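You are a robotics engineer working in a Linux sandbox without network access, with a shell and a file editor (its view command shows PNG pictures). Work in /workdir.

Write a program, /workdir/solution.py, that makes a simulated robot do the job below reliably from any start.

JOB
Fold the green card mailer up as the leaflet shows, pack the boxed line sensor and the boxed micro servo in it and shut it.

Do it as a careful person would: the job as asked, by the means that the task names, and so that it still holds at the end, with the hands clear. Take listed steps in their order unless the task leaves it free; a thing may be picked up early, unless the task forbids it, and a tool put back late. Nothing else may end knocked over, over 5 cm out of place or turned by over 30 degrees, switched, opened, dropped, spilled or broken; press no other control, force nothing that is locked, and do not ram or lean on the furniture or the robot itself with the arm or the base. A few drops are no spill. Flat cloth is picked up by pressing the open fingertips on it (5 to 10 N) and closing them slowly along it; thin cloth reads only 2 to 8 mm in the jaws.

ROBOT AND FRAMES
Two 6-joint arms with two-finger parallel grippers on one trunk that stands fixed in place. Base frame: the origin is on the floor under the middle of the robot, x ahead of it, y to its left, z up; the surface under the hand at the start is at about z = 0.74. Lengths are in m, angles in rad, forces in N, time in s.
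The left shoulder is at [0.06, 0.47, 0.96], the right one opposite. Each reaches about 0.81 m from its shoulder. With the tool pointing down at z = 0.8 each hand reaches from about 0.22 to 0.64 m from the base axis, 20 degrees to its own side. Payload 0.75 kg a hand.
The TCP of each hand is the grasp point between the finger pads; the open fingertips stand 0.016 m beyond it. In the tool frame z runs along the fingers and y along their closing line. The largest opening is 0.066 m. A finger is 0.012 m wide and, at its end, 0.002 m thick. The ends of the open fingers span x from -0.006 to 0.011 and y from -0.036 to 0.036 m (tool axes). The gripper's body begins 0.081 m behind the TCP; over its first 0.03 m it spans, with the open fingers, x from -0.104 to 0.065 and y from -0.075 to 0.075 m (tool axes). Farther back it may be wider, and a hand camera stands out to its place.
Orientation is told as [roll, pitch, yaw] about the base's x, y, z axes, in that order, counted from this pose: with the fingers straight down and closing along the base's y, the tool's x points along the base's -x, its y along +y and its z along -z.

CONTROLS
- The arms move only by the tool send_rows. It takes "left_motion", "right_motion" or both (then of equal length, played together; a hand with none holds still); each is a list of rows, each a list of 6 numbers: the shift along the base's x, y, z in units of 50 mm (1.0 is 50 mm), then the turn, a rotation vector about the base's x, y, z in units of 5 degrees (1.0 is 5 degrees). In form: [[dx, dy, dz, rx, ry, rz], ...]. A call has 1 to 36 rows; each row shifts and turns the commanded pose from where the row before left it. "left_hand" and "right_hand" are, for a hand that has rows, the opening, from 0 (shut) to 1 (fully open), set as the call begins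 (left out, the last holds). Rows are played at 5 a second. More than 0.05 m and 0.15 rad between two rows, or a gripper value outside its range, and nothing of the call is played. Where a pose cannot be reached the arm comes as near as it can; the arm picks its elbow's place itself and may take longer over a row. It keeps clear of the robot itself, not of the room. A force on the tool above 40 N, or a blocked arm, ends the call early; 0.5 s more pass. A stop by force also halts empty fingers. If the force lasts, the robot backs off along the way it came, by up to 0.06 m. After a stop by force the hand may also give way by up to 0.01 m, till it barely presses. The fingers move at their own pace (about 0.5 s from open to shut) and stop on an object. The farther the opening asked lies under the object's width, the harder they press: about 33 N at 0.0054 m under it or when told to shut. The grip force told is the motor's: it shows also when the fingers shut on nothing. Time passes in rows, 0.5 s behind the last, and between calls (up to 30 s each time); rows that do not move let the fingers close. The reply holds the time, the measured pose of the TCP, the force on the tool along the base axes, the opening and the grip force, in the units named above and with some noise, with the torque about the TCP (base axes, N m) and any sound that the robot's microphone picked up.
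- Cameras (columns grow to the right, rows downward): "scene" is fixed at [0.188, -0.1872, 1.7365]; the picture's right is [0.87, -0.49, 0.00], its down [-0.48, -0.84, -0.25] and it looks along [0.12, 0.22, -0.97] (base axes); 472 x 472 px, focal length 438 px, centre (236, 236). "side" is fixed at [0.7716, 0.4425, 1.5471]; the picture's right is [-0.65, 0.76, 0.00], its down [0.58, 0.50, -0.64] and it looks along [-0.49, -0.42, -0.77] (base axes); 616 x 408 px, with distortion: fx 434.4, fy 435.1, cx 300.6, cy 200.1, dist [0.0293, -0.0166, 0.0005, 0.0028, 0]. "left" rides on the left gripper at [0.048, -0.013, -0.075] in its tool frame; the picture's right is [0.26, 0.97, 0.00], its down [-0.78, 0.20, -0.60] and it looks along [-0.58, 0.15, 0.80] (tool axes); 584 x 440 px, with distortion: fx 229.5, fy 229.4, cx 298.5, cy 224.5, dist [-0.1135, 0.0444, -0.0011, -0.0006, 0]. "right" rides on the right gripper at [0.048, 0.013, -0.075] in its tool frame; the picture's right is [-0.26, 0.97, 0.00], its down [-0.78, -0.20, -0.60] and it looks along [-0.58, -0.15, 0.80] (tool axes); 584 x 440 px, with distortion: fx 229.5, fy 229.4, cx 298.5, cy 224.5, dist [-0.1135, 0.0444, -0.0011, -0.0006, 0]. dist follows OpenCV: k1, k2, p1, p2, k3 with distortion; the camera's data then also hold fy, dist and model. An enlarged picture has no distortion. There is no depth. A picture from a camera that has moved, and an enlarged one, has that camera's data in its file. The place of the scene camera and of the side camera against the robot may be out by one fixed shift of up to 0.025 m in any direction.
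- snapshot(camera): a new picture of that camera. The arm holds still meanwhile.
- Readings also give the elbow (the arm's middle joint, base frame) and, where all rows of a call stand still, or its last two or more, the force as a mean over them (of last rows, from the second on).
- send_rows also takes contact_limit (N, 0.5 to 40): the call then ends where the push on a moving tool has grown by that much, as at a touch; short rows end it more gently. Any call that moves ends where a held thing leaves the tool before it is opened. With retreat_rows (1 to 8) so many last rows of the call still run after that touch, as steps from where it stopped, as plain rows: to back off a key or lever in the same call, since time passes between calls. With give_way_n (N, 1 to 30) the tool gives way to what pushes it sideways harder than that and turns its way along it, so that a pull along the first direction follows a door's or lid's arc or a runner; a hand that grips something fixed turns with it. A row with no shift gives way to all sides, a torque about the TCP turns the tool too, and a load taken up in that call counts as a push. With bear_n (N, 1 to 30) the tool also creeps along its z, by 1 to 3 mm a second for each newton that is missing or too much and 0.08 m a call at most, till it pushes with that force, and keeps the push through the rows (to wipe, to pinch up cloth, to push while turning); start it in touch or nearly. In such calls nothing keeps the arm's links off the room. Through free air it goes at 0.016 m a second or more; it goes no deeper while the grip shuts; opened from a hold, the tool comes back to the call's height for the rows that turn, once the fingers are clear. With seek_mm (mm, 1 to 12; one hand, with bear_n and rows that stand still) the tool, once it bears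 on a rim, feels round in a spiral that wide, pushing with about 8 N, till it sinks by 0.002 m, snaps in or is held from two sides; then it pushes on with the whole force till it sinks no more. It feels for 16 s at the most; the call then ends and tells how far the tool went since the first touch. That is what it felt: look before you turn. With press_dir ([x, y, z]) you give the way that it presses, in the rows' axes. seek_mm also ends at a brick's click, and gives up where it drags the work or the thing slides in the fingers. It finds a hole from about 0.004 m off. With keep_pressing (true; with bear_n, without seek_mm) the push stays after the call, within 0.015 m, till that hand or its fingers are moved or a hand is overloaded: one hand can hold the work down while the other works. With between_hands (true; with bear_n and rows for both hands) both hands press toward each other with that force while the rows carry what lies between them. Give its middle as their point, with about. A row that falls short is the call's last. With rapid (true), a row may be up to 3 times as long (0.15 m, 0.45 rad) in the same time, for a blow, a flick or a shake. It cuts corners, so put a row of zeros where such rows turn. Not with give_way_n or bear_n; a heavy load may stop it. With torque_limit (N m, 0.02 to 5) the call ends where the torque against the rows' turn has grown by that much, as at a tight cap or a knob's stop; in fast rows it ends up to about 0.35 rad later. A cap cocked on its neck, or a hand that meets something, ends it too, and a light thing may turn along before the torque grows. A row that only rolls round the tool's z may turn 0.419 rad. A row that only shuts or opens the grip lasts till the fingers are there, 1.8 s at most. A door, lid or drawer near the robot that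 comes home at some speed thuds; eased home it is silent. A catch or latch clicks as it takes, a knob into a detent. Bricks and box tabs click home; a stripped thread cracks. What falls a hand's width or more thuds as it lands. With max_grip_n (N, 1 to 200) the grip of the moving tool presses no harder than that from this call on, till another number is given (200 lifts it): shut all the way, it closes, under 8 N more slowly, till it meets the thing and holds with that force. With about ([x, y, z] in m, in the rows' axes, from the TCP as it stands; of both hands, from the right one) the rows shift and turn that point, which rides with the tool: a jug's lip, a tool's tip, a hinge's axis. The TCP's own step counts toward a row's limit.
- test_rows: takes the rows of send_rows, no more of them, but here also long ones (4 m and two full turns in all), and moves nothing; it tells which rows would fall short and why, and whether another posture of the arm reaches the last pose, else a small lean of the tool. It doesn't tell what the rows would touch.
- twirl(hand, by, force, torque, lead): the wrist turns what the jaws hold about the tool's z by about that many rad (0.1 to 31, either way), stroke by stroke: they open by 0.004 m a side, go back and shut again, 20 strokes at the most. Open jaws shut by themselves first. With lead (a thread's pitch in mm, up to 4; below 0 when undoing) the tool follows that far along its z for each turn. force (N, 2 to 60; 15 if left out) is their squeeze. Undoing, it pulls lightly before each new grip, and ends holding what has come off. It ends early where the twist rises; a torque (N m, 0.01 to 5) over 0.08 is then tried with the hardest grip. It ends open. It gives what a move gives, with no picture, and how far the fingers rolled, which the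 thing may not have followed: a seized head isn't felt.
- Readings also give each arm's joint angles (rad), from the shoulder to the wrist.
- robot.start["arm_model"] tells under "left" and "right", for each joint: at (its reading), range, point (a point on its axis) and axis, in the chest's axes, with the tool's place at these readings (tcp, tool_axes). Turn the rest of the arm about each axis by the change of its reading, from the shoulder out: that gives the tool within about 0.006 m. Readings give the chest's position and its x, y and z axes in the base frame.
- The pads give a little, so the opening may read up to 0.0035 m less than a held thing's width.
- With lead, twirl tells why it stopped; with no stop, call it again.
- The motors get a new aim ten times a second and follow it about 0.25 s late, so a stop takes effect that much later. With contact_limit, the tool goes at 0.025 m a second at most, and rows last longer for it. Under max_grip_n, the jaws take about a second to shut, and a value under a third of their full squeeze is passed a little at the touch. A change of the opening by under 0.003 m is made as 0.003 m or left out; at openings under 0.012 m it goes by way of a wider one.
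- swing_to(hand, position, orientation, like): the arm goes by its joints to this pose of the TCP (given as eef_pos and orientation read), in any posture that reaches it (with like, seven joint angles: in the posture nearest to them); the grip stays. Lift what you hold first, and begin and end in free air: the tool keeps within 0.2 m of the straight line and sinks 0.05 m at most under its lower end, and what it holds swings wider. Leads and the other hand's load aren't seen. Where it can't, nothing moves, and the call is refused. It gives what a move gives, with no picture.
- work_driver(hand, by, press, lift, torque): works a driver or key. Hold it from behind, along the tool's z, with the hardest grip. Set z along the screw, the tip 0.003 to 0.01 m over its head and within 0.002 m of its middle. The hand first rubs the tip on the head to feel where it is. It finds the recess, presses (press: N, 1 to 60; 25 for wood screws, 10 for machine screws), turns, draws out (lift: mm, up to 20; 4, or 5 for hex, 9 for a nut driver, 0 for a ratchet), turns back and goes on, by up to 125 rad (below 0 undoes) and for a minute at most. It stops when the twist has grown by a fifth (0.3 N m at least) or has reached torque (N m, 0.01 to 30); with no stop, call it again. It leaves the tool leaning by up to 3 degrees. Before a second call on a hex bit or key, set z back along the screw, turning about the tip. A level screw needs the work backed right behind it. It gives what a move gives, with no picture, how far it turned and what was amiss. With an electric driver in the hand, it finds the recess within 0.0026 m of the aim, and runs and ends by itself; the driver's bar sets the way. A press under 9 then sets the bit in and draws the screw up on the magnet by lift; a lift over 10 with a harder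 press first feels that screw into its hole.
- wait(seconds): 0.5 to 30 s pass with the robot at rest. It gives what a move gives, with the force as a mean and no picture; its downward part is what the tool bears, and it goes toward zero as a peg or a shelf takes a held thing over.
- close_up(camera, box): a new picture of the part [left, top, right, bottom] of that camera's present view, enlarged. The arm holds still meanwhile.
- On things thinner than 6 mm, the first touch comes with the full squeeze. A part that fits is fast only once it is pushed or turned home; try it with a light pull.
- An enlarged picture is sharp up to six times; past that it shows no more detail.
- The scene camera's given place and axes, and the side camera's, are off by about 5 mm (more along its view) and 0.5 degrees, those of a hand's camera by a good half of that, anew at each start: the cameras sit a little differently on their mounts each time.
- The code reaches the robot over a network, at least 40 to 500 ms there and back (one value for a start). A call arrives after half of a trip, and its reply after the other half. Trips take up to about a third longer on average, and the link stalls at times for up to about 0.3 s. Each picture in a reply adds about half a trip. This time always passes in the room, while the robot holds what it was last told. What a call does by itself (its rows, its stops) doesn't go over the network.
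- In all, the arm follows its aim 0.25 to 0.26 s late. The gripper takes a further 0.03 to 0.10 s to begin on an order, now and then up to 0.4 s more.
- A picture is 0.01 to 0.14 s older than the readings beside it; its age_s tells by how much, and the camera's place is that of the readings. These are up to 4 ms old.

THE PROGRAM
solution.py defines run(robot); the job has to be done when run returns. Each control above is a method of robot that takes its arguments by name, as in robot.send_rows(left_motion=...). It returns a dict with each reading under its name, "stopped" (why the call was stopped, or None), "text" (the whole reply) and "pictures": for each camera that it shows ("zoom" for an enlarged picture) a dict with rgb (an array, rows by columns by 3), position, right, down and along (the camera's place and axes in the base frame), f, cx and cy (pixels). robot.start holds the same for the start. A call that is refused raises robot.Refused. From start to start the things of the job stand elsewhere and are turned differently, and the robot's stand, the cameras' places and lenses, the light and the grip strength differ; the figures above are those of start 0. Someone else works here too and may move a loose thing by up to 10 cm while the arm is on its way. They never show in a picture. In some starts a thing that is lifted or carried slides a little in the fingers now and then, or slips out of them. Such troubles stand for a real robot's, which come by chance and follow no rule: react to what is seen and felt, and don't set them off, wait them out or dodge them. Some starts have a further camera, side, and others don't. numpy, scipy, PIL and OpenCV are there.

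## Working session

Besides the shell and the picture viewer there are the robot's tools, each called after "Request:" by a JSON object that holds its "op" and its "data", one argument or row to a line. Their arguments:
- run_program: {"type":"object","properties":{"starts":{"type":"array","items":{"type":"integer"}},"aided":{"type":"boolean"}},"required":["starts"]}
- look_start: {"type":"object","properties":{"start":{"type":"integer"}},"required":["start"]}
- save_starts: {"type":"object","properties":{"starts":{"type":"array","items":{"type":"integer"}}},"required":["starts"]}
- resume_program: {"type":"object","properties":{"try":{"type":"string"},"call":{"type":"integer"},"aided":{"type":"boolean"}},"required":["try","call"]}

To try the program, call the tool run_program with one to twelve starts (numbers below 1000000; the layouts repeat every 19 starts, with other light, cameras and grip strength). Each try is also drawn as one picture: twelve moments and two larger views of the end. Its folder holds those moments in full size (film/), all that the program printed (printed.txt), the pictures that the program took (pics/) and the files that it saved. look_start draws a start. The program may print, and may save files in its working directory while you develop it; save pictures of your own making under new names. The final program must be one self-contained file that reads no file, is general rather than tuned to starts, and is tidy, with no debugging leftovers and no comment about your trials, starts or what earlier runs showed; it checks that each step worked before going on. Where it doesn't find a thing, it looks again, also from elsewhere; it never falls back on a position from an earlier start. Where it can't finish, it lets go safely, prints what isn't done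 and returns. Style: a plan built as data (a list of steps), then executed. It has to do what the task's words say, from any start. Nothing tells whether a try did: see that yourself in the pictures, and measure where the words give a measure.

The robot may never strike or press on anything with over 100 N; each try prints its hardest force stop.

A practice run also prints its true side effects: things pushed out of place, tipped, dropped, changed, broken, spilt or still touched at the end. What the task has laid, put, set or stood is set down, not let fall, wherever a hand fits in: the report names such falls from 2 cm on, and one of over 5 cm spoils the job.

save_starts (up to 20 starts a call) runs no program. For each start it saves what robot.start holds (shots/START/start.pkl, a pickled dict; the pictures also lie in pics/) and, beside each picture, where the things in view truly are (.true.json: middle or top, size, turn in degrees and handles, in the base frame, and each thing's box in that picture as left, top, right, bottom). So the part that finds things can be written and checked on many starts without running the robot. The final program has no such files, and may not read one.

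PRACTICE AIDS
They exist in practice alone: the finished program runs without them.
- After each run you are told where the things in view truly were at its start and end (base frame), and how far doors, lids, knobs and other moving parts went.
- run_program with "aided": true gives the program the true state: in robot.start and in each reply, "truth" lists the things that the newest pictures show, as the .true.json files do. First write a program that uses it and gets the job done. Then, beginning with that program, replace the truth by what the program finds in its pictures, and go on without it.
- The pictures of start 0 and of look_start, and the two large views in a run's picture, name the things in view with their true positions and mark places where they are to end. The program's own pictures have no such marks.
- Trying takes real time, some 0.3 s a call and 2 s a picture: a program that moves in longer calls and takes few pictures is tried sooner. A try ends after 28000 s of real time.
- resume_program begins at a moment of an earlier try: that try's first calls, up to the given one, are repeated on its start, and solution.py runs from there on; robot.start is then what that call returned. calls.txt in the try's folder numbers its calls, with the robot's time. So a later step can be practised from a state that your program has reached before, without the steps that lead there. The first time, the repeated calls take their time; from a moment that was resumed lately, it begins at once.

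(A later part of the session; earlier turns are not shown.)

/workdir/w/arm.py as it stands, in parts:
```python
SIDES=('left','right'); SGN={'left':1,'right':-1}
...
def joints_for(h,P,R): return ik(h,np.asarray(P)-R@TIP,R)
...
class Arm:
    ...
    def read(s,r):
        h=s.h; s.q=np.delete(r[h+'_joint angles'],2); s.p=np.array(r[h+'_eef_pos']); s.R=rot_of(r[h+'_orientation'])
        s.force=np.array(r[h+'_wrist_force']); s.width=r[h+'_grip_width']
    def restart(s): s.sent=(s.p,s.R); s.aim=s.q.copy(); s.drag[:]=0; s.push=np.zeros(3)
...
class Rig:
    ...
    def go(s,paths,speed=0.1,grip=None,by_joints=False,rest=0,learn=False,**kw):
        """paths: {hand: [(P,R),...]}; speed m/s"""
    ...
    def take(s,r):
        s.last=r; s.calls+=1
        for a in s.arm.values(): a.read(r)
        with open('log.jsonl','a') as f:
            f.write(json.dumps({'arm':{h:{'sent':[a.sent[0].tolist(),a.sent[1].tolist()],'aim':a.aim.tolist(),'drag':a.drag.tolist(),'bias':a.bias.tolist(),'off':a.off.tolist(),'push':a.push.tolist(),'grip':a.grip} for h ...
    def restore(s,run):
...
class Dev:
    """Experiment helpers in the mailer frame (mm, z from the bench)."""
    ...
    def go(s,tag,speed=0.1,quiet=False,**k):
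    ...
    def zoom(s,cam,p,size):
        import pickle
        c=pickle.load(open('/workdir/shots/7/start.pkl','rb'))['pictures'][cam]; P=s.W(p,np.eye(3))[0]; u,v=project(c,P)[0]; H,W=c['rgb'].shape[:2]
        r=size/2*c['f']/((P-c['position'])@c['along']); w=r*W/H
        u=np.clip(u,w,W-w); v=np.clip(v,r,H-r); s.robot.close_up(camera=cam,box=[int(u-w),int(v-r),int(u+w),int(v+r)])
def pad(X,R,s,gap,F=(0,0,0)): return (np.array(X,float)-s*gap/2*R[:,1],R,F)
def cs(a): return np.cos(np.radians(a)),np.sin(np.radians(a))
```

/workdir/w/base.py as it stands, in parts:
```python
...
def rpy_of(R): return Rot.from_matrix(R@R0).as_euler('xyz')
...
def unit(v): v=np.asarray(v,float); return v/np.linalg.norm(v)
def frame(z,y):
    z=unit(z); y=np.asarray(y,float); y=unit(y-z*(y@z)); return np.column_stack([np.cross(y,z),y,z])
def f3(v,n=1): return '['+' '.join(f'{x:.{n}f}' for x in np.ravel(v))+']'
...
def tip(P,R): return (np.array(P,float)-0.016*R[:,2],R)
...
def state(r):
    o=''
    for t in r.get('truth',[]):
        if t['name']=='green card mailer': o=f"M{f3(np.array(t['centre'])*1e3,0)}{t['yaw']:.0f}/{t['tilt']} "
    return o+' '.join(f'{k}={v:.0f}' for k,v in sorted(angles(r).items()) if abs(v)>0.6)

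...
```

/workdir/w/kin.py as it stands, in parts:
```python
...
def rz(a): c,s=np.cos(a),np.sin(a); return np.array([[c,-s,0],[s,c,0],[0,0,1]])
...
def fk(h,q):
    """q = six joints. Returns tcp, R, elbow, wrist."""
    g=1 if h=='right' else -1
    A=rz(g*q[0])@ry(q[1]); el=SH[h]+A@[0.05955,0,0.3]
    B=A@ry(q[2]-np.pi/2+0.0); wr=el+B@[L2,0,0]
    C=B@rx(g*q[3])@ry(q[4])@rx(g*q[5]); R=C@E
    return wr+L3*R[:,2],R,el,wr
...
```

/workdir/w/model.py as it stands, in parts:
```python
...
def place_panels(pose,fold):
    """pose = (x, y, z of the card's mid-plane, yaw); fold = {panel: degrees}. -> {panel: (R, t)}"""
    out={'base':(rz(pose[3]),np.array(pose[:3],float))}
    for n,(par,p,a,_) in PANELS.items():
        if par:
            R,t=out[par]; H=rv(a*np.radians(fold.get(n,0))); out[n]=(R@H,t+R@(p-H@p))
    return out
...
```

View /workdir/w/m.png

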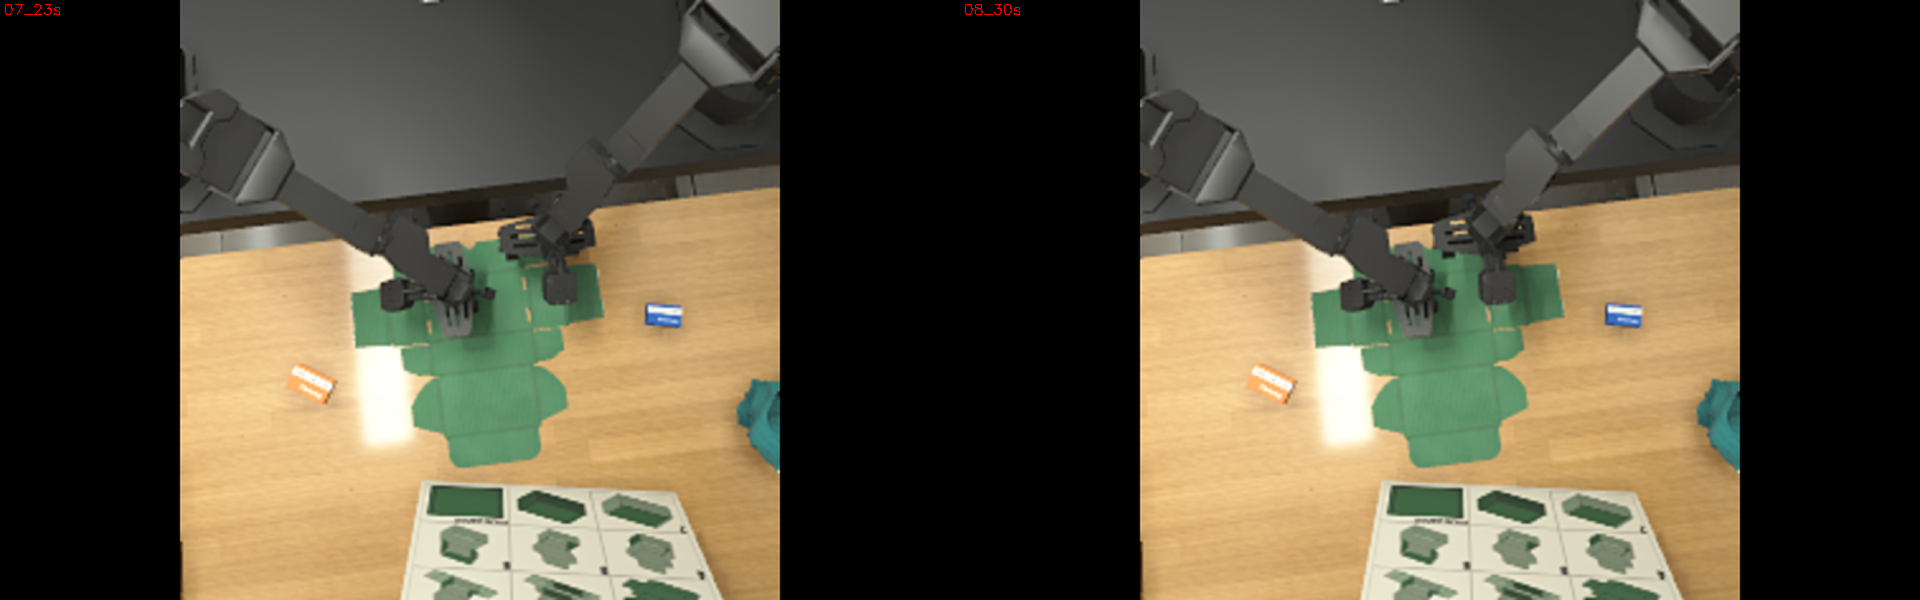

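```bash
cd /workdir; cat > w/dry.py <<'E'
"""Kinematic dry run: python3 w/dry.py solution.py [run call]"""
import sys,pickle,os,json,io,contextlib
src=open(sys.argv[1]).read(); os.makedirs('/tmp/dry',exist_ok=True); os.chdir('/tmp/dry')
G={'__name__':'x'}; exec(src,G); globals().update({k:v for k,v in G.items() if not k.startswith('__')})
from scipy.spatial import cKDTree
def boxpts(x,y,z,n=4): return np.array([(a,b,c) for a in np.linspace(*x,n) for b in np.linspace(*y,n+2) for c in np.linspace(*z,3)])
def grip_pts(g):
    P=[boxpts((-20,25),(-65,65),(-111,-81)),boxpts((-25,25),(-22,22),(-200,-111)),boxpts((-104,-55),(-22,22),(-130,-81)),boxpts((35,65),(-28,28),(-100,-72))]
    for s in(1,-1):
        for d in(0,10,25,45,70,97):
            w=min(d*.38,24)
            P.append(np.array([(x,s*(33.3*g+y),15.6-d) for x in(-1.3-w,8.45+w) for y in(d*.115,1.3+min(d*.34,38))]))
    return np.vstack(P)*1e-3
class Fake:
    class Refused(Exception): pass
    def __init__(s):
        s.start=pickle.load(open('/workdir/shots/7/start.pkl','rb')); s.t=0; s.g={'left':1,'right':1}
        if len(sys.argv)>2:
            s.start=[json.loads(l) for l in open(f'/workdir/runs/{sys.argv[2]}/log.jsonl')][int(sys.argv[3])-1]['r']; s.t=s.start['time_s']
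        s.r=dict(s.start); s.r.pop('pictures',0); s.truth=s.r.get('truth',[]); s.rig=None
    def reply(s): return dict(s.r,time_s=s.t,stopped=None,text='')
    def pts(s,h,q):
        p,R=fk(h,q)[:2]; return p+grip_pts(s.g[h])@R.T
    def send_rows(s,**k):
        rig=sys._getframe(1).f_locals.get('s'); Q=sys._getframe(1).f_locals['Q']; i0=sys._getframe(1).f_locals['i']; n=max(len(k.get(h+'_motion',[])) for h in SIDES)
        for h in SIDES: s.g[h]=k.get(h+'_hand',s.g[h])
        worst={'table':9,'plate':9,'hands':9,'q4':9,'lim':9}
        for i in range(n):
            q={h:(Q[h][i0+i][:6] if h in Q else rig.arm[h].aim+rig.arm[h].off) for h in SIDES}; P={h:s.pts(h,q[h]) for h in SIDES}
            worst['hands']=min(worst['hands'],cKDTree(P['left']).query(P['right'])[0].min())
            for h in Q:
                b=P[h][:288]; worst['table']=min(worst['table'],b[:,2].min()-0.74)
                worst['plate']=min(worst['plate'],np.maximum(P[h][:,0]-0.177,P[h][:,2]-0.833).min()); worst['q4']=min(worst['q4'],abs(q[h][4]))
                worst['lim']=min(worst['lim'],(q[h]-[-3,-1.815,0.035,-3.05,-1.83,-3.05]).min(),([3,1.22,3.107,3.05,2.2,3.05]-q[h]).min(),(q[h][2]-0.45))
        bad=[f'{a}={v*(1e3 if a in("table","plate","hands") else 1):.2f}' for a,v in worst.items() if v<{'table':.012,'plate':.012,'hands':.02,'q4':.22,'lim':.15}[a]]
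        s.t+=n*.2+.7
        for h in Q:
            q=rig.arm[h].aim; p,R=fk(h,q)[:2]; s.r[h+'_eef_pos']=list(p); s.r[h+'_orientation']=list(rpy_of(R)); s.r[h+'_joint angles']=list(np.insert(q,2,0)); s.r[h+'_grip_width']=s.g[h]*.066
        f=sys._getframe(2).f_locals
        if bad or '-v' in os.environ.get('V',''): sys.stderr.write(f"{f.get('tag','')} n={n} {' '.join(bad)} "+' '.join(h[0]+f3(rig.arm[h].aim,2) for h in Q)+'\n')
        return s.reply()
    def wait(s,seconds): s.t+=seconds; return s.reply()
    def snapshot(s,**k): s.t+=.3; return {'pictures':{}}
    close_up=snapshot
r=Fake()
with contextlib.redirect_stdout(io.StringIO()): G['run'](r)
print('sim time',round(r.t))
E
cat >> w/arm.py <<'E'
def about(H,e,a,r,off=0,n=(0,0,1)):
    c,s=cs(a); e=np.array(e,float); n=np.array(n,float)
    return np.array(H,float)+r*(c*e+s*n)+off*(s*e-c*n),c*e+s*n
def tool(du,dv,y):
    """Hand stands du, dv degrees towards +u, +v of its tip."""
    return frame(-unit([np.tan(np.radians(du)),np.tan(np.radians(dv)),1]),y)
def joystick(H,e,L,R,top,N=6):
    """land, preload, arc"""
    e=np.array(e,float); X=np.array(H,float)+e*(L+1.3); X[2]=0
    land=[(X+3*e+[0,0,7],R),(X+3*e,R,(0,0,-4))]
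    load=[(X,R,-N*e+[0,0,-2])]
    arc=[]
    for a in np.linspace(0,top,int(top/10)+1)[1:]:
        P,d=about(H,e,a,L+0.5,1.2); arc.append((P+e*1.3*cs(a)[0],R,-N*d+1.0*about(H,e,a+90,1)[1]))
    return land,load,arc
E
cat > w/e7.py <<'E'
def run(robot):
    d=Dev(robot); Rh=tool(-5,-20,(0,1,0)); Rl=tool(-8,12,(1,0,0)); H=(-54,35,1.5); e=(-1,0,0)
    land,load,arc=joystick(H,e,59.4,Rl,95)
    d.go('up',0.2,L=[((-100,60,120),Rl)],R=[((42,-60,120),Rh)],by_joints=True,grip={'right':0,'left':0},learn=True,quiet=True)
    d.go('near',L=[(land[0][0]+[0,0,8],Rl)],R=[((42,0,18),Rh)],learn=True,rest=1,quiet=True)
    d.go('near',L=land[:1],R=[((42,0,10),Rh)],learn=True,rest=1)
    d.zoom('scene',(60,20,0),0.3)
    d.go('land',0.03,L=land[1:],R=[((42,0,3),Rh),((42,0,3),Rh,(0,0,-18))],rest=1)
    d.go('load',0.02,L=load,rest=1)
    d.go('arc',0.04,L=arc[:2]); d.go('arc',0.05,L=arc[2:])
    R2=tool(-15,12,(1,0,0))
    d.go('off',0.12,L=[((-52,35,72),Rl),((-105,35,70),Rl),((-108,35,32),R2)],learn=True)
    d.go('over',0.06,L=[(about(H,e,a,42,3)[0],R2) for a in range(90,153,10)],rest=1)
    d.zoom('side',(0,0,30),0.25)
    d.rig.take(robot.wait(seconds=12))
    d.go('back',0.1,L=[(about(H,e,a,42,5)[0],R2) for a in (130,100,70)]+[((-80,35,90),R2)],R=[((42,0,6),Rh),((42,-20,90),Rh)])
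    # wing
    Rh=tool(-25,-22,(0,1,0)); Rl=tool(-5,8,(0,1,0)); H=(177,81.85,1.5); e=(0,1,0)
    land,load,arc=joystick(H,e,50.45,Rl,75)
    d.go('to',0.2,L=[((0,140,110),Rl),(land[0][0]+[0,0,60],Rl),(land[0][0]+[0,0,8],Rl)],R=[((100,-60,90),Rh),((170,-60,60),Rh),((170,-60,18),Rh)],learn=True,rest=1,quiet=True)
    d.go('near',L=land[:1],R=[((170,-60,10),Rh)],learn=True,rest=1)
    d.zoom('scene',(140,40,0),0.2)
    d.go('land',0.03,L=land[1:],R=[((170,-60,3),Rh),((170,-60,3),Rh,(0,0,-18))],rest=1)
    d.go('load',0.02,L=load,rest=1)
    d.go('arc',0.04,L=arc[:2]); d.go('arc',0.05,L=arc[2:])
    d.go('off',0.1,L=[((177,100,80),Rl)],R=[((170,-60,6),Rh),((170,-60,60),Rh)])
E
cat w/base.py w/kin.py w/arm.py w/e7.py > solution.py; python3 w/dry.py solution.py
```

```text
sim time 50near n=7 plate=2.50 l[1.24 0.55 1.85 -0.19 0.46 -0.18] r[0.92 0.85 1.27 0.17 0.72 0.75]
near n=2 plate=-5.50 l[1.24 0.57 1.85 -0.20 0.45 -0.18] r[0.92 0.86 1.27 0.18 0.70 0.75]
land n=9 plate=-12.50 l[1.24 0.59 1.85 -0.20 0.43 -0.17] r[0.92 0.88 1.27 0.18 0.69 0.74]
load n=3 plate=-12.50 l[1.23 0.59 1.85 -0.20 0.43 -0.18]
arc n=3 plate=-5.06 l[1.22 0.54 1.84 -0.18 0.49 -0.21]
off n=6 plate=9.83 l[1.28 0.51 1.87 -0.44 0.48 0.07]
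over n=10 hands=15.40 l[1.08 0.61 1.70 -0.32 0.50 -0.23]
back n=14 hands=14.75 l[1.21 0.41 1.80 -0.34 0.63 -0.11] r[0.90 0.67 1.33 0.16 0.83 0.75]
```

```bash
cd /workdir; cat >> w/arm.py <<'E'
def on_panel(name,fold,p,Rl):
    R,t=place_panels((0,0,0.0015,0),fold)[name]; return R@np.array(p,float)+t*1e3,R@Rl
E
cat > w/e7.py <<'E'
def run(robot):
    d=Dev(robot)
    Rh=tool(-25,-22,(0,1,0)); Rl=tool(-5,8,(0,1,0)); H=(177,81.85,1.5); e=(0,1,0)
    land,load,arc=joystick(H,e,50.45,Rl,75)
    d.go('to',0.2,L=[(land[0][0]+[0,0,80],Rl)],R=[((170,-60,80),Rh)],by_joints=True,grip={'right':0,'left':0},learn=True,quiet=True)
    d.go('to',0.1,L=[(land[0][0]+[0,0,8],Rl)],R=[((170,-60,18),Rh)],learn=True,rest=1,quiet=True)
    d.go('near',L=land[:1],R=[((170,-60,10),Rh)],learn=True,rest=1)
    d.zoom('scene',(140,40,0),0.2)
    d.go('land',0.03,L=land[1:],R=[((170,-60,3),Rh),((170,-60,3),Rh,(0,0,-18))],rest=1)
    d.go('load',0.02,L=load,rest=1)
    d.go('arc',0.04,L=arc[:2]); d.go('arc',0.05,L=arc[2:])
    d.go('off',0.1,L=[((177,100,70),Rl),((177,140,70),Rl)],R=[((170,-60,6),Rh),((170,-60,50),Rh)])
    w=d.ang['Llidwing'] if 'Llidwing' in d.ang else 36
    Rp=frame((0,-1,0),(0,0,-1)); Rh=tool(-10,-35,(0,1,0))
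    def grasp(b,l,w,r=28): return on_panel('Lwing',{'back':b,'lid':l,'Lwing':w},(177,81.85+r,0),Rp)
    d.go('pre',0.15,L=[grasp(0,0,w,70)],R=[((-25,-130,40),Rh),((-25,-130,14),Rh)],grip={'left':0.35},learn=True,rest=1)
    d.go('in',0.06,L=[grasp(0,0,w)],R=[((-25,-130,3),Rh),((-25,-130,3),Rh,(0,0,-12))],rest=1)
    d.go('pinch',L=[grasp(0,0,w)],grip={'left':0},rest=3); print(d.rig.arm['left'].width)
    d.zoom('scene',(80,40,40),0.25)
    for b,l,k in((20,0,.7),(60,0,0),(100,-5,0),(130,-20,0),(150,-35,0)):
        b0,l0,k0=(0,0,1) if b==20 else last; last=(b,l,k)
        d.go(f'crank{b}',0.08,L=[grasp(b0+(b-b0)*t,l0+(l-l0)*t,w*(k0+(k-k0)*t)) for t in(.25,.5,.75,1)])
    d.zoom('side',(0,0,50),0.3)
    d.rig.take(robot.wait(seconds=12))
    d.go('ret',0.08,L=[grasp(150-60*t,-35+20*t,0) for t in(.25,.5,.75,1)])
    d.go('rel',0.1,L=[grasp(90,-15,0)],grip={'left':0.6},rest=2)
    d.go('out',0.1,L=[grasp(90,-15,0,90)])
    d.zoom('side',(40,0,80),0.35)
E
cat w/base.py w/kin.py w/model.py w/arm.py w/e7.py > solution.py; python3 w/dry.py solution.py
```

```text
sim time 61crank130 n=35 table=11.46 lim=-0.08 l[0.47 0.74 2.18 1.93 1.43 3.07]
crank150 n=2 lim=0.13 l[0.50 0.79 2.21 1.96 1.46 2.90]
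ret n=36 table=4.55 lim=-0.04 l[0.42 0.73 2.03 1.86 1.39 -2.67]
```

Request:
{"op": "run_program", "data": {
  "starts": [7],
  "aided": true
}}

```text
start 7: the program ran to its end; ended at 62 s after 25 calls; force stops 4, the hardest at 40 N; side effects: none; picture: runs/015_start7/film.png
truly, at the start (base frame, m): green card mailer middle [0.355, 0.01, 0.741], turned -90.0 degrees; boxed line sensor middle [0.456, -0.285, 0.748], turned -122.0 degrees; green card mailer inside top [0.359, 0.01, 0.743], turned -90.0 degrees; boxed micro servo middle [0.414, 0.328, 0.748], turned -103.0 degrees; green card mailer left outer wall middle [0.355, 0.133, 0.741], turned to -0.0 degrees (shut 90.0, open 0.0); green card mailer left wall top middle [0.355, 0.166, 0.741], turned to 0.0 degrees (shut 90.0, open 0.0); green card mailer left front ear middle [0.273, 0.124, 0.741], turned to -0.0 degrees (shut 90.0, open 0.0); green card mailer left inner wall middle [0.355, 0.199, 0.741], turned to 0.0 degrees (shut 90.0, open 0.0); green card mailer left back ear middle [0.437, 0.124, 0.741], turned to 0.0 degrees (shut 90.0, open 0.0); green card mailer right wall top middle [0.355, -0.145, 0.741], turned to 0.0 degrees (shut 90.0, open 0.0); green card mailer right outer wall middle [0.355, -0.113, 0.741], turned to -0.0 degrees (shut 90.0, open 0.0); green card mailer right inner wall middle [0.355, -0.178, 0.741], turned to 0.0 degrees (shut 90.0, open 0.0); green card mailer right front ear middle [0.273, -0.103, 0.741], turned to -0.0 degrees (shut 90.0, open 0.0); green card mailer front wall middle [0.272, 0.01, 0.741], turned to 0.0 degrees (shut 90.0, open 0.0); green card mailer right back ear middle [0.438, -0.103, 0.741], turned to 0.0 degrees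 (shut 90.0, open 0.0); green card mailer back wall middle [0.439, 0.01, 0.741], turned to -0.0 degrees (shut 90.0, open 0.0)
truly, at the end (base frame, m): green card mailer middle [0.354, 0.009, 0.742], turned -90.0 degrees; boxed line sensor middle [0.456, -0.285, 0.748], turned -122.0 degrees; green card mailer inside top [0.358, 0.009, 0.743], turned -90.0 degrees; boxed micro servo middle [0.414, 0.328, 0.748], turned -103.0 degrees; green card mailer right outer wall middle [0.354, -0.114, 0.742], turned to -0.0 degrees (shut 90.0, open 0.0); green card mailer right wall top middle [0.354, -0.147, 0.742], turned to 0.0 degrees (shut 90.0, open 0.0); green card mailer right inner wall middle [0.354, -0.179, 0.742], turned to 0.0 degrees (shut 90.0, open 0.0); green card mailer right back ear middle [0.436, -0.105, 0.742], turned to 0.1 degrees (shut 90.0, open 0.0); green card mailer right front ear middle [0.272, -0.105, 0.742], turned to 0.0 degrees (shut 90.0, open 0.0); green card mailer left back ear middle [0.437, 0.122, 0.742], turned to -0.0 degrees (shut 90.0, open 0.0); green card mailer back wall middle [0.438, 0.009, 0.742], turned to -0.1 degrees (shut 90.0, open 0.0); green card mailer left inner wall middle [0.355, 0.197, 0.742], turned to -0.0 degrees (shut 90.0, open 0.0); green card mailer left wall top middle [0.355, 0.165, 0.742], turned to -0.0 degrees (shut 90.0, open 0.0); green card mailer front wall middle [0.271, 0.009, 0.742], turned to 0.0 degrees (shut 90.0, open 0.0); green card mailer left outer wall middle [0.355, 0.132, 0.742], turned to 0.0 degrees (shut 90.0, open 0.0); green card mailer right lid wing middle [0.52, -0.095, 0.742], turned to 0.3 degrees (shut 90.0, open 0.0)
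truly, parts that move: green card mailer left outer wall turns from 90 (shut) to 0 (open) degrees: -0 at the start, -0 to 0.1 on the way, 0 at the end; green card mailer left wall top turns from 90 (shut) to 0 (open) degrees: 0 at the start, 0 to 0 on the way, -0 at the end; green card mailer left front ear turns from 90 (shut) to 0 (open) degrees: -0 at the start, -0 to -0 on the way, 0 at the end; green card mailer left inner wall turns from 90 (shut) to 0 (open) degrees: 0 at the start, 0 to 0 on the way, -0 at the end; green card mailer left back ear turns from 90 (shut) to 0 (open) degrees: 0 at the start, 0 to 0 on the way, -0 at the end; green card mailer right wall top turns from 90 (shut) to 0 (open) degrees: 0 at the start, 0 to 0 on the way, 0 at the end; green card mailer right outer wall turns from 90 (shut) to 0 (open) degrees: -0 at the start, -0 to -0 on the way, -0 at the end; green card mailer right inner wall turns from 90 (shut) to 0 (open) degrees: 0 at the start, 0 to 0 on the way, 0 at the end
5 9 742]-90/0 
arc l[147.9 91.1 15.3]e[-29 -40 -4]F[-0 -1 -2] M[355 9 742]-90/0 
arc l[160.6 83.9 41.0]e[-16 -13 -9]F[-5 6 1] M[355 9 742]-90/0 
off l[175.5 138.6 65.9]e[-1 -1 -4]F[6 -4 -1] r[170.2 -60.1 47.4]e[0 -0 -3]F[1 1 -2] M[354 9 742]-90/0 
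STOPPED stopped in row 12 (left hand): the force on the tool passed its limit at 40 N (the readings are from after the stop); the commanded pose is now the measured one
pre l[185.1 150.1 44.9]e[-0 -0 -0]F[1 -1 3] r[21.9 -106.8 45.4]e[0 0 0]F[-1 -2 0] M[354 9 742]-90/0  stopped in row 12 (left hand): the force on the tool passed its limit at 40 N (the readings are from after the stop); the commanded pose is now the measured one
STOPPED stopped in row 4 (left hand): the force on the tool passed its limit at 40 N (the readings are from after the stop); the commanded pose is now the measured one
in l[199.5 145.7 57.6]e[0 -0 0]F[2 -1 3] r[9.3 -109.2 26.0]e[1 -0 0]F[-1 -0 -1] M[354 9 742]-90/0  stopped in row 4 (left hand): the force on the tool passed its limit at 40 N (the readings are from after the stop); the commanded pose is now the measured one
STOPPED stopped in row 3 (left hand): the force on the tool passed its limit at 40 N (the readings are from after the stop); the commanded pose is now the measured one
pinch l[206.6 144.9 65.5]e[-0 -0 0]F[-0 -1 1] M[354 9 742]-90/0  stopped in row 3 (left hand): the force on the tool passed its limit at 40 N (the readings are from after the stop); the commanded pose is now the measured one
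0.0
STOPPED stopped in row 5 (left hand): the force on the tool passed its limit at 40 N (the readings are from after the stop); the commanded pose is now the measured one
crank20 l[216.4 144.7 77.1]e[-0 -0 0]F[-1 0 4] M[354 9 742]-90/0  left hand out of reach, approached as far as the arm can: row 5 (row 5: joint 2 at its end (1 is at the shoulder); short by 0.009 m and 0.052 rad) stopped in row 5 (left hand): the force on the tool passed its limit at 40 N (the readings are from after the stop); the commanded pose is now the measured one
crank60 l[116.4 105.1 108.5]e[1 -5 1]F[4 -1 -4] M[354 9 742]-90/0 
crank100 l[38.2 106.7 123.8]e[-0 -3 0]F[3 -1 -3] M[354 9 742]-90/0 
crank130 l[8.6 107.7 116.3]e[14 -2 10]F[0 -1 -2] M[354 9 742]-90/0 
crank150 l[4.6 107.0 114.7]e[29 -3 26]F[1 -0 2] M[354 9 742]-90/0 
ret l[40.5 106.9 124.2]e[-30 -3 2]F[-2 1 2] M[354 9 742]-90/0 
rel l[71.1 108.4 124.7]e[0 -1 2]F[-3 1 3] M[354 9 742]-90/0 
out l[75.6 168.6 123.3]e[5 -3 1]F[3 -1 -3] M[354 9 742]-90/0
```

```bash
cd /workdir; head -5 runs/015_start7/printed.txt | cut -c1-200; python3 - <<'E'
import json
L=[json.loads(l) for l in open('runs/015_start7/log.jsonl')]
for d in L[7:13]:
    r=d['r']; print(r['time_s'],r['left_joint angles'],[round(x,2) for x in d['arm']['left']['aim']],r['left_eef_pos'],r['left_elbow'])
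E
```

```text
near l[179.6 137.1 6.8]e[3 0 -0]F[-0 -1 2] r[171.9 -62.3 9.1]e[2 -2 -1]F[-2 -3 1] M[355 10 741]-90/0 
land l[177.4 138.5 1.0]e[0 2 1]F[-5 3 9] r[172.2 -60.4 5.0]e[2 -0 2]F[4 3 18] M[355 10 742]-90/0 
load l[174.3 130.6 1.0]e[-3 -3 1]F[-2 12 5] M[355 9 742]-90/0 
arc l[147.9 91.1 15.3]e[-29 -40 -4]F[-0 -1 -2] M[355 9 742]-90/0 
arc l[160.6 83.9 41.0]e[-16 -13 -9]F[-5 6 1] M[355 9 742]-90/0 
15.2 [0.602, 0.806, 0.0, 1.131, 0.005, 1.021, 0.602] [0.6, 0.8, 1.12, 0.0, 1.03, 0.6] [0.5328, 0.1439, 0.8203] [0.2721, 0.3241, 1.125]
18.2 [0.25, 0.988, 0.0, 1.435, 1.478, 1.124, -0.749] [0.23, 1.28, 1.24, 1.65, 1.4, -0.89] [0.5242, 0.1661, 0.7733] [0.335, 0.4001, 1.0751]
19.7 [0.243, 1.038, 0.0, 1.372, 1.569, 1.196, -0.794] [0.31, 1.31, 1.17, 1.71, 1.35, -0.86] [0.5376, 0.16, 0.7836] [0.3398, 0.4, 1.061]
21.1 [0.236, 1.077, 0.0, 1.319, 1.616, 1.255, -0.806] [0.31, 1.31, 1.17, 1.71, 1.35, -0.86] [0.5446, 0.158, 0.7899] [0.3441, 0.4009, 1.0501]
23.0 [0.232, 1.127, 0.0, 1.264, 1.709, 1.333, -0.89] [0.31, 1.16, 1.33, 1.72, 1.35, -1.21] [0.5537, 0.1557, 0.7995] [0.349, 0.4019, 1.0352]
25.6 [0.36, 0.88, 0.0, 1.689, 1.765, 1.342, -2.007] [0.35, 0.88, 1.7, 1.77, 1.36, -2.01] [0.4494, 0.1195, 0.8353] [0.3119, 0.3752, 1.1051]
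```

View /workdir/runs/015_start7/film.png

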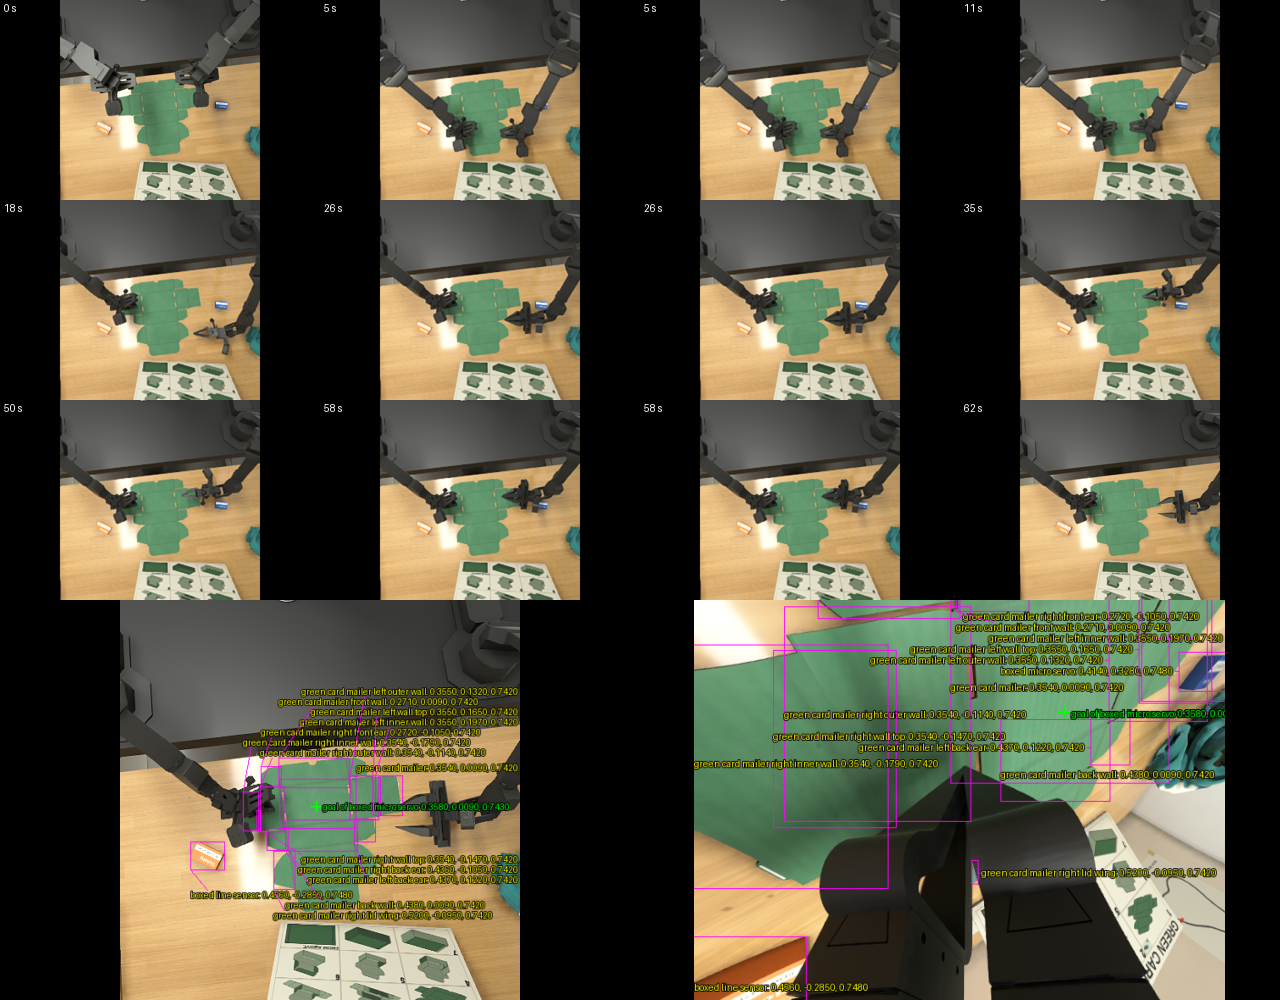

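```bash
cd /workdir; cat > w/t4.py <<'E'
for f in('base','kin','model','arm'): exec(open(f'w/{f}.py').read())
M=np.array((0.34,0,0.74))
for beta in(0,15,-15):
  Rp=rz(np.radians(-beta))@frame((0,-1,0),(0,0,-1))
  for b,l,w in((0,0,36),(150,-35,0),(150,-35,20),(150,-35,36),(150,-50,0),(150,-50,20),(150,-50,36)):
    P,R=on_panel('Lwing',{'back':b,'lid':l,'Lwing':w},(177,110,0),Rp); q=joints_for('left',M+P*1e-3,R)
    print(beta,b,l,w,f3(P,0),f3(-R[:,2],2),f3(q,2) if q is not None else None)
E
python3 w/t4.py
```

```text
0 0 0 36 [177 105 18] [-0.00 0.81 0.59] [0.39 0.94 1.37 1.28 0.89 -0.51]
0 150 -35 0 [-24 110 89] [-0.00 1.00 -0.00] [0.52 0.79 2.23 2.08 1.51 2.82]
0 150 -35 20 [-33 108 85] [-0.31 0.94 -0.14] [0.73 0.92 2.34 2.61 1.82 2.67]
0 150 -35 36 [-39 105 82] [-0.53 0.81 -0.25] [0.99 1.02 2.32 -3.14 2.02 2.78]
0 150 -50 0 [-8 110 94] [-0.00 1.00 -0.00] [0.49 0.78 2.18 2.05 1.48 3.13]
0 150 -50 20 [-18 108 92] [-0.34 0.94 -0.06] [0.70 0.81 2.37 2.61 1.66 2.96]
0 150 -50 36 [-24 105 91] [-0.58 0.81 -0.10] [0.97 0.86 2.40 -3.12 1.79 3.00]
15 0 0 36 [177 105 18] [0.26 0.78 0.57] [0.37 1.13 0.99 1.06 1.24 -0.26]
15 150 -35 0 [-24 110 89] [-0.11 0.97 0.23] [0.58 0.59 2.35 2.22 1.21 2.86]
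15 150 -35 20 [-33 108 85] [-0.41 0.91 0.09] [0.81 0.71 2.47 2.81 1.51 2.72]
15 150 -35 36 [-39 105 82] [-0.62 0.78 -0.01] [1.08 0.82 2.44 -2.96 1.69 2.81]
15 150 -50 0 [-8 110 94] [-0.04 0.97 0.25] [0.53 0.58 2.26 2.05 1.16 -3.05]
15 150 -50 20 [-18 108 92] [-0.37 0.91 0.20] [0.74 0.59 2.45 2.69 1.28 3.02]
15 150 -50 36 [-24 105 91] [-0.60 0.78 0.16] [1.01 0.63 2.48 -3.05 1.38 3.00]
-15 0 0 36 [177 105 18] [-0.26 0.78 0.57] [0.45 0.84 1.63 1.73 0.64 -0.91]
-15 150 -35 0 [-24 110 89] [0.11 0.97 -0.23] [0.50 0.97 2.05 1.98 1.76 2.80]
-15 150 -35 20 [-33 108 85] [-0.19 0.91 -0.37] [0.68 1.09 2.15 2.43 2.03 2.63]
-15 150 -35 36 [-39 105 82] [-0.41 0.78 -0.47] [0.91 1.18 2.13 2.94 2.24 2.70]
-15 150 -50 0 [-8 110 94] [0.04 0.97 -0.25] [0.49 0.97 2.04 2.04 1.77 3.08]
-15 150 -50 20 [-18 108 92] [-0.28 0.91 -0.31] [0.69 1.02 2.21 2.54 1.96 2.92]
-15 150 -50 36 [-24 105 91] [-0.51 0.78 -0.35] [0.94 1.06 2.24 3.09 2.09 2.98]
```

```bash
cd /workdir; python3 - <<'E'
s=open('w/arm.py').read()
a=s.index('def joystick'); b=s.index('def on_panel')
s=s[:a]+'''def joystick(H,e,L,R,top,N=5):
    """land, preload, arc with the pad of the open gripper's outer finger"""
    e=np.array(e,float); X=np.array(H,float)+e*L; X[2]=0; k=np.sign(R[:,1]@e)
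    land=[pad(X+3*e+[0,0,7],R,k,66.6),pad(X+3*e,R,k,66.6,(0,0,-4))]
    load=[pad(X,R,k,66.6,-N*e+[0,0,-2])]
    arc=[]
    for a in np.linspace(0,top,int(top/10)+1)[1:]:
        P,d=about(H,e,a,L,1.2); arc.append(pad(P,R,k,66.6,-N*d))
    return land,load,arc
'''+s[b:]
open('w/arm.py','w').write(s)
E
cat > w/e7.py <<'E'
def run(robot):
    d=Dev(robot)
    Rh=tool(-25,-22,(0,1,0)); Rl=tool(-5,8,(0,1,0)); H=(177,81.85,1.5); e=(0,1,0)
    land,load,arc=joystick(H,e,50.45,Rl,75)
    d.go('to',0.2,L=[(land[0][0]+[0,0,80],Rl)],R=[((170,-60,80),Rh)],by_joints=True,grip={'right':0,'left':1},learn=True,quiet=True)
    d.go('to',0.1,L=[(land[0][0]+[0,0,8],Rl)],R=[((170,-60,18),Rh)],learn=True,rest=1,quiet=True)
    d.go('near',L=land[:1],R=[((170,-60,10),Rh)],learn=True,rest=1,quiet=True)
    d.zoom('scene',(170,70,0),0.12)
    d.go('land',0.03,L=land[1:],R=[((170,-60,3),Rh),((170,-60,3),Rh,(0,0,-18))],rest=1)
    d.go('load',0.02,L=load,rest=1)
    d.go('arc',0.04,L=arc[:2]); d.go('arc',0.05,L=arc[2:])
    d.go('off',0.1,L=[pad((177,100,70),Rl,1,66.6),((177,140,70),Rl)],R=[((170,-60,6),Rh),((170,-60,50),Rh)])
    w=d.ang.get('Llidwing',0) if 'Fake' not in str(robot) else 36
    if w<25: return
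    Rh=tool(-10,-35,(0,1,0))
    def grasp(b,l,w,be=0,r=28): return on_panel('Lwing',{'back':b,'lid':l,'Lwing':w},(180,81.85+r,0),rz(np.radians(-be))@frame((0,-1,0),(0,0,1)))
    d.go('turn',0.2,L=[(grasp(0,0,w,0,90)[0]+[0,0,40],grasp(0,0,w)[1])],R=[((-25,-130,40),Rh)],by_joints=True,grip={'left':0.35},quiet=True)
    d.go('pre',0.15,L=[grasp(0,0,w,0,70)],R=[((-25,-130,14),Rh)],learn=True,rest=1)
    d.go('in',0.06,L=[grasp(0,0,w)],R=[((-25,-130,3),Rh),((-25,-130,3),Rh,(0,0,-12))],rest=1)
    d.go('pinch',L=[grasp(0,0,w)],grip={'left':0},rest=3); print(d.rig.arm['left'].width)
    d.zoom('scene',(110,40,40),0.2)
    last=np.array((0,0,w,0))
    for k in((20,0,w*.8,0),(60,0,w*.3,12),(100,-5,0,25),(130,-18,0,25),(150,-30,0,25)):
        if not d.go(f'crank{k[0]}',0.08,L=[grasp(*(last+(k-last)*t)) for t in(.25,.5,.75,1)]): return
        last=np.array(k)
    d.zoom('side',(0,0,50),0.25)
    d.rig.take(robot.wait(seconds=12))
    d.go('ret',0.08,L=[grasp(150-60*t,-30+15*t,0,25) for t in(.25,.5,.75,1)])
    d.go('rel',0.1,L=[grasp(90,-15,0,25)],grip={'left':0.6},rest=2)
    d.go('out',0.1,L=[grasp(90,-15,0,25,90)])
    d.zoom('side',(60,0,100),0.25);d.rig.take(robot.wait(seconds=1)); print(state(d.rig.last))
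E
cat w/base.py w/kin.py w/model.py w/arm.py w/e7.py > solution.py; python3 w/dry.py solution.py
```

```text
sim time 53
```

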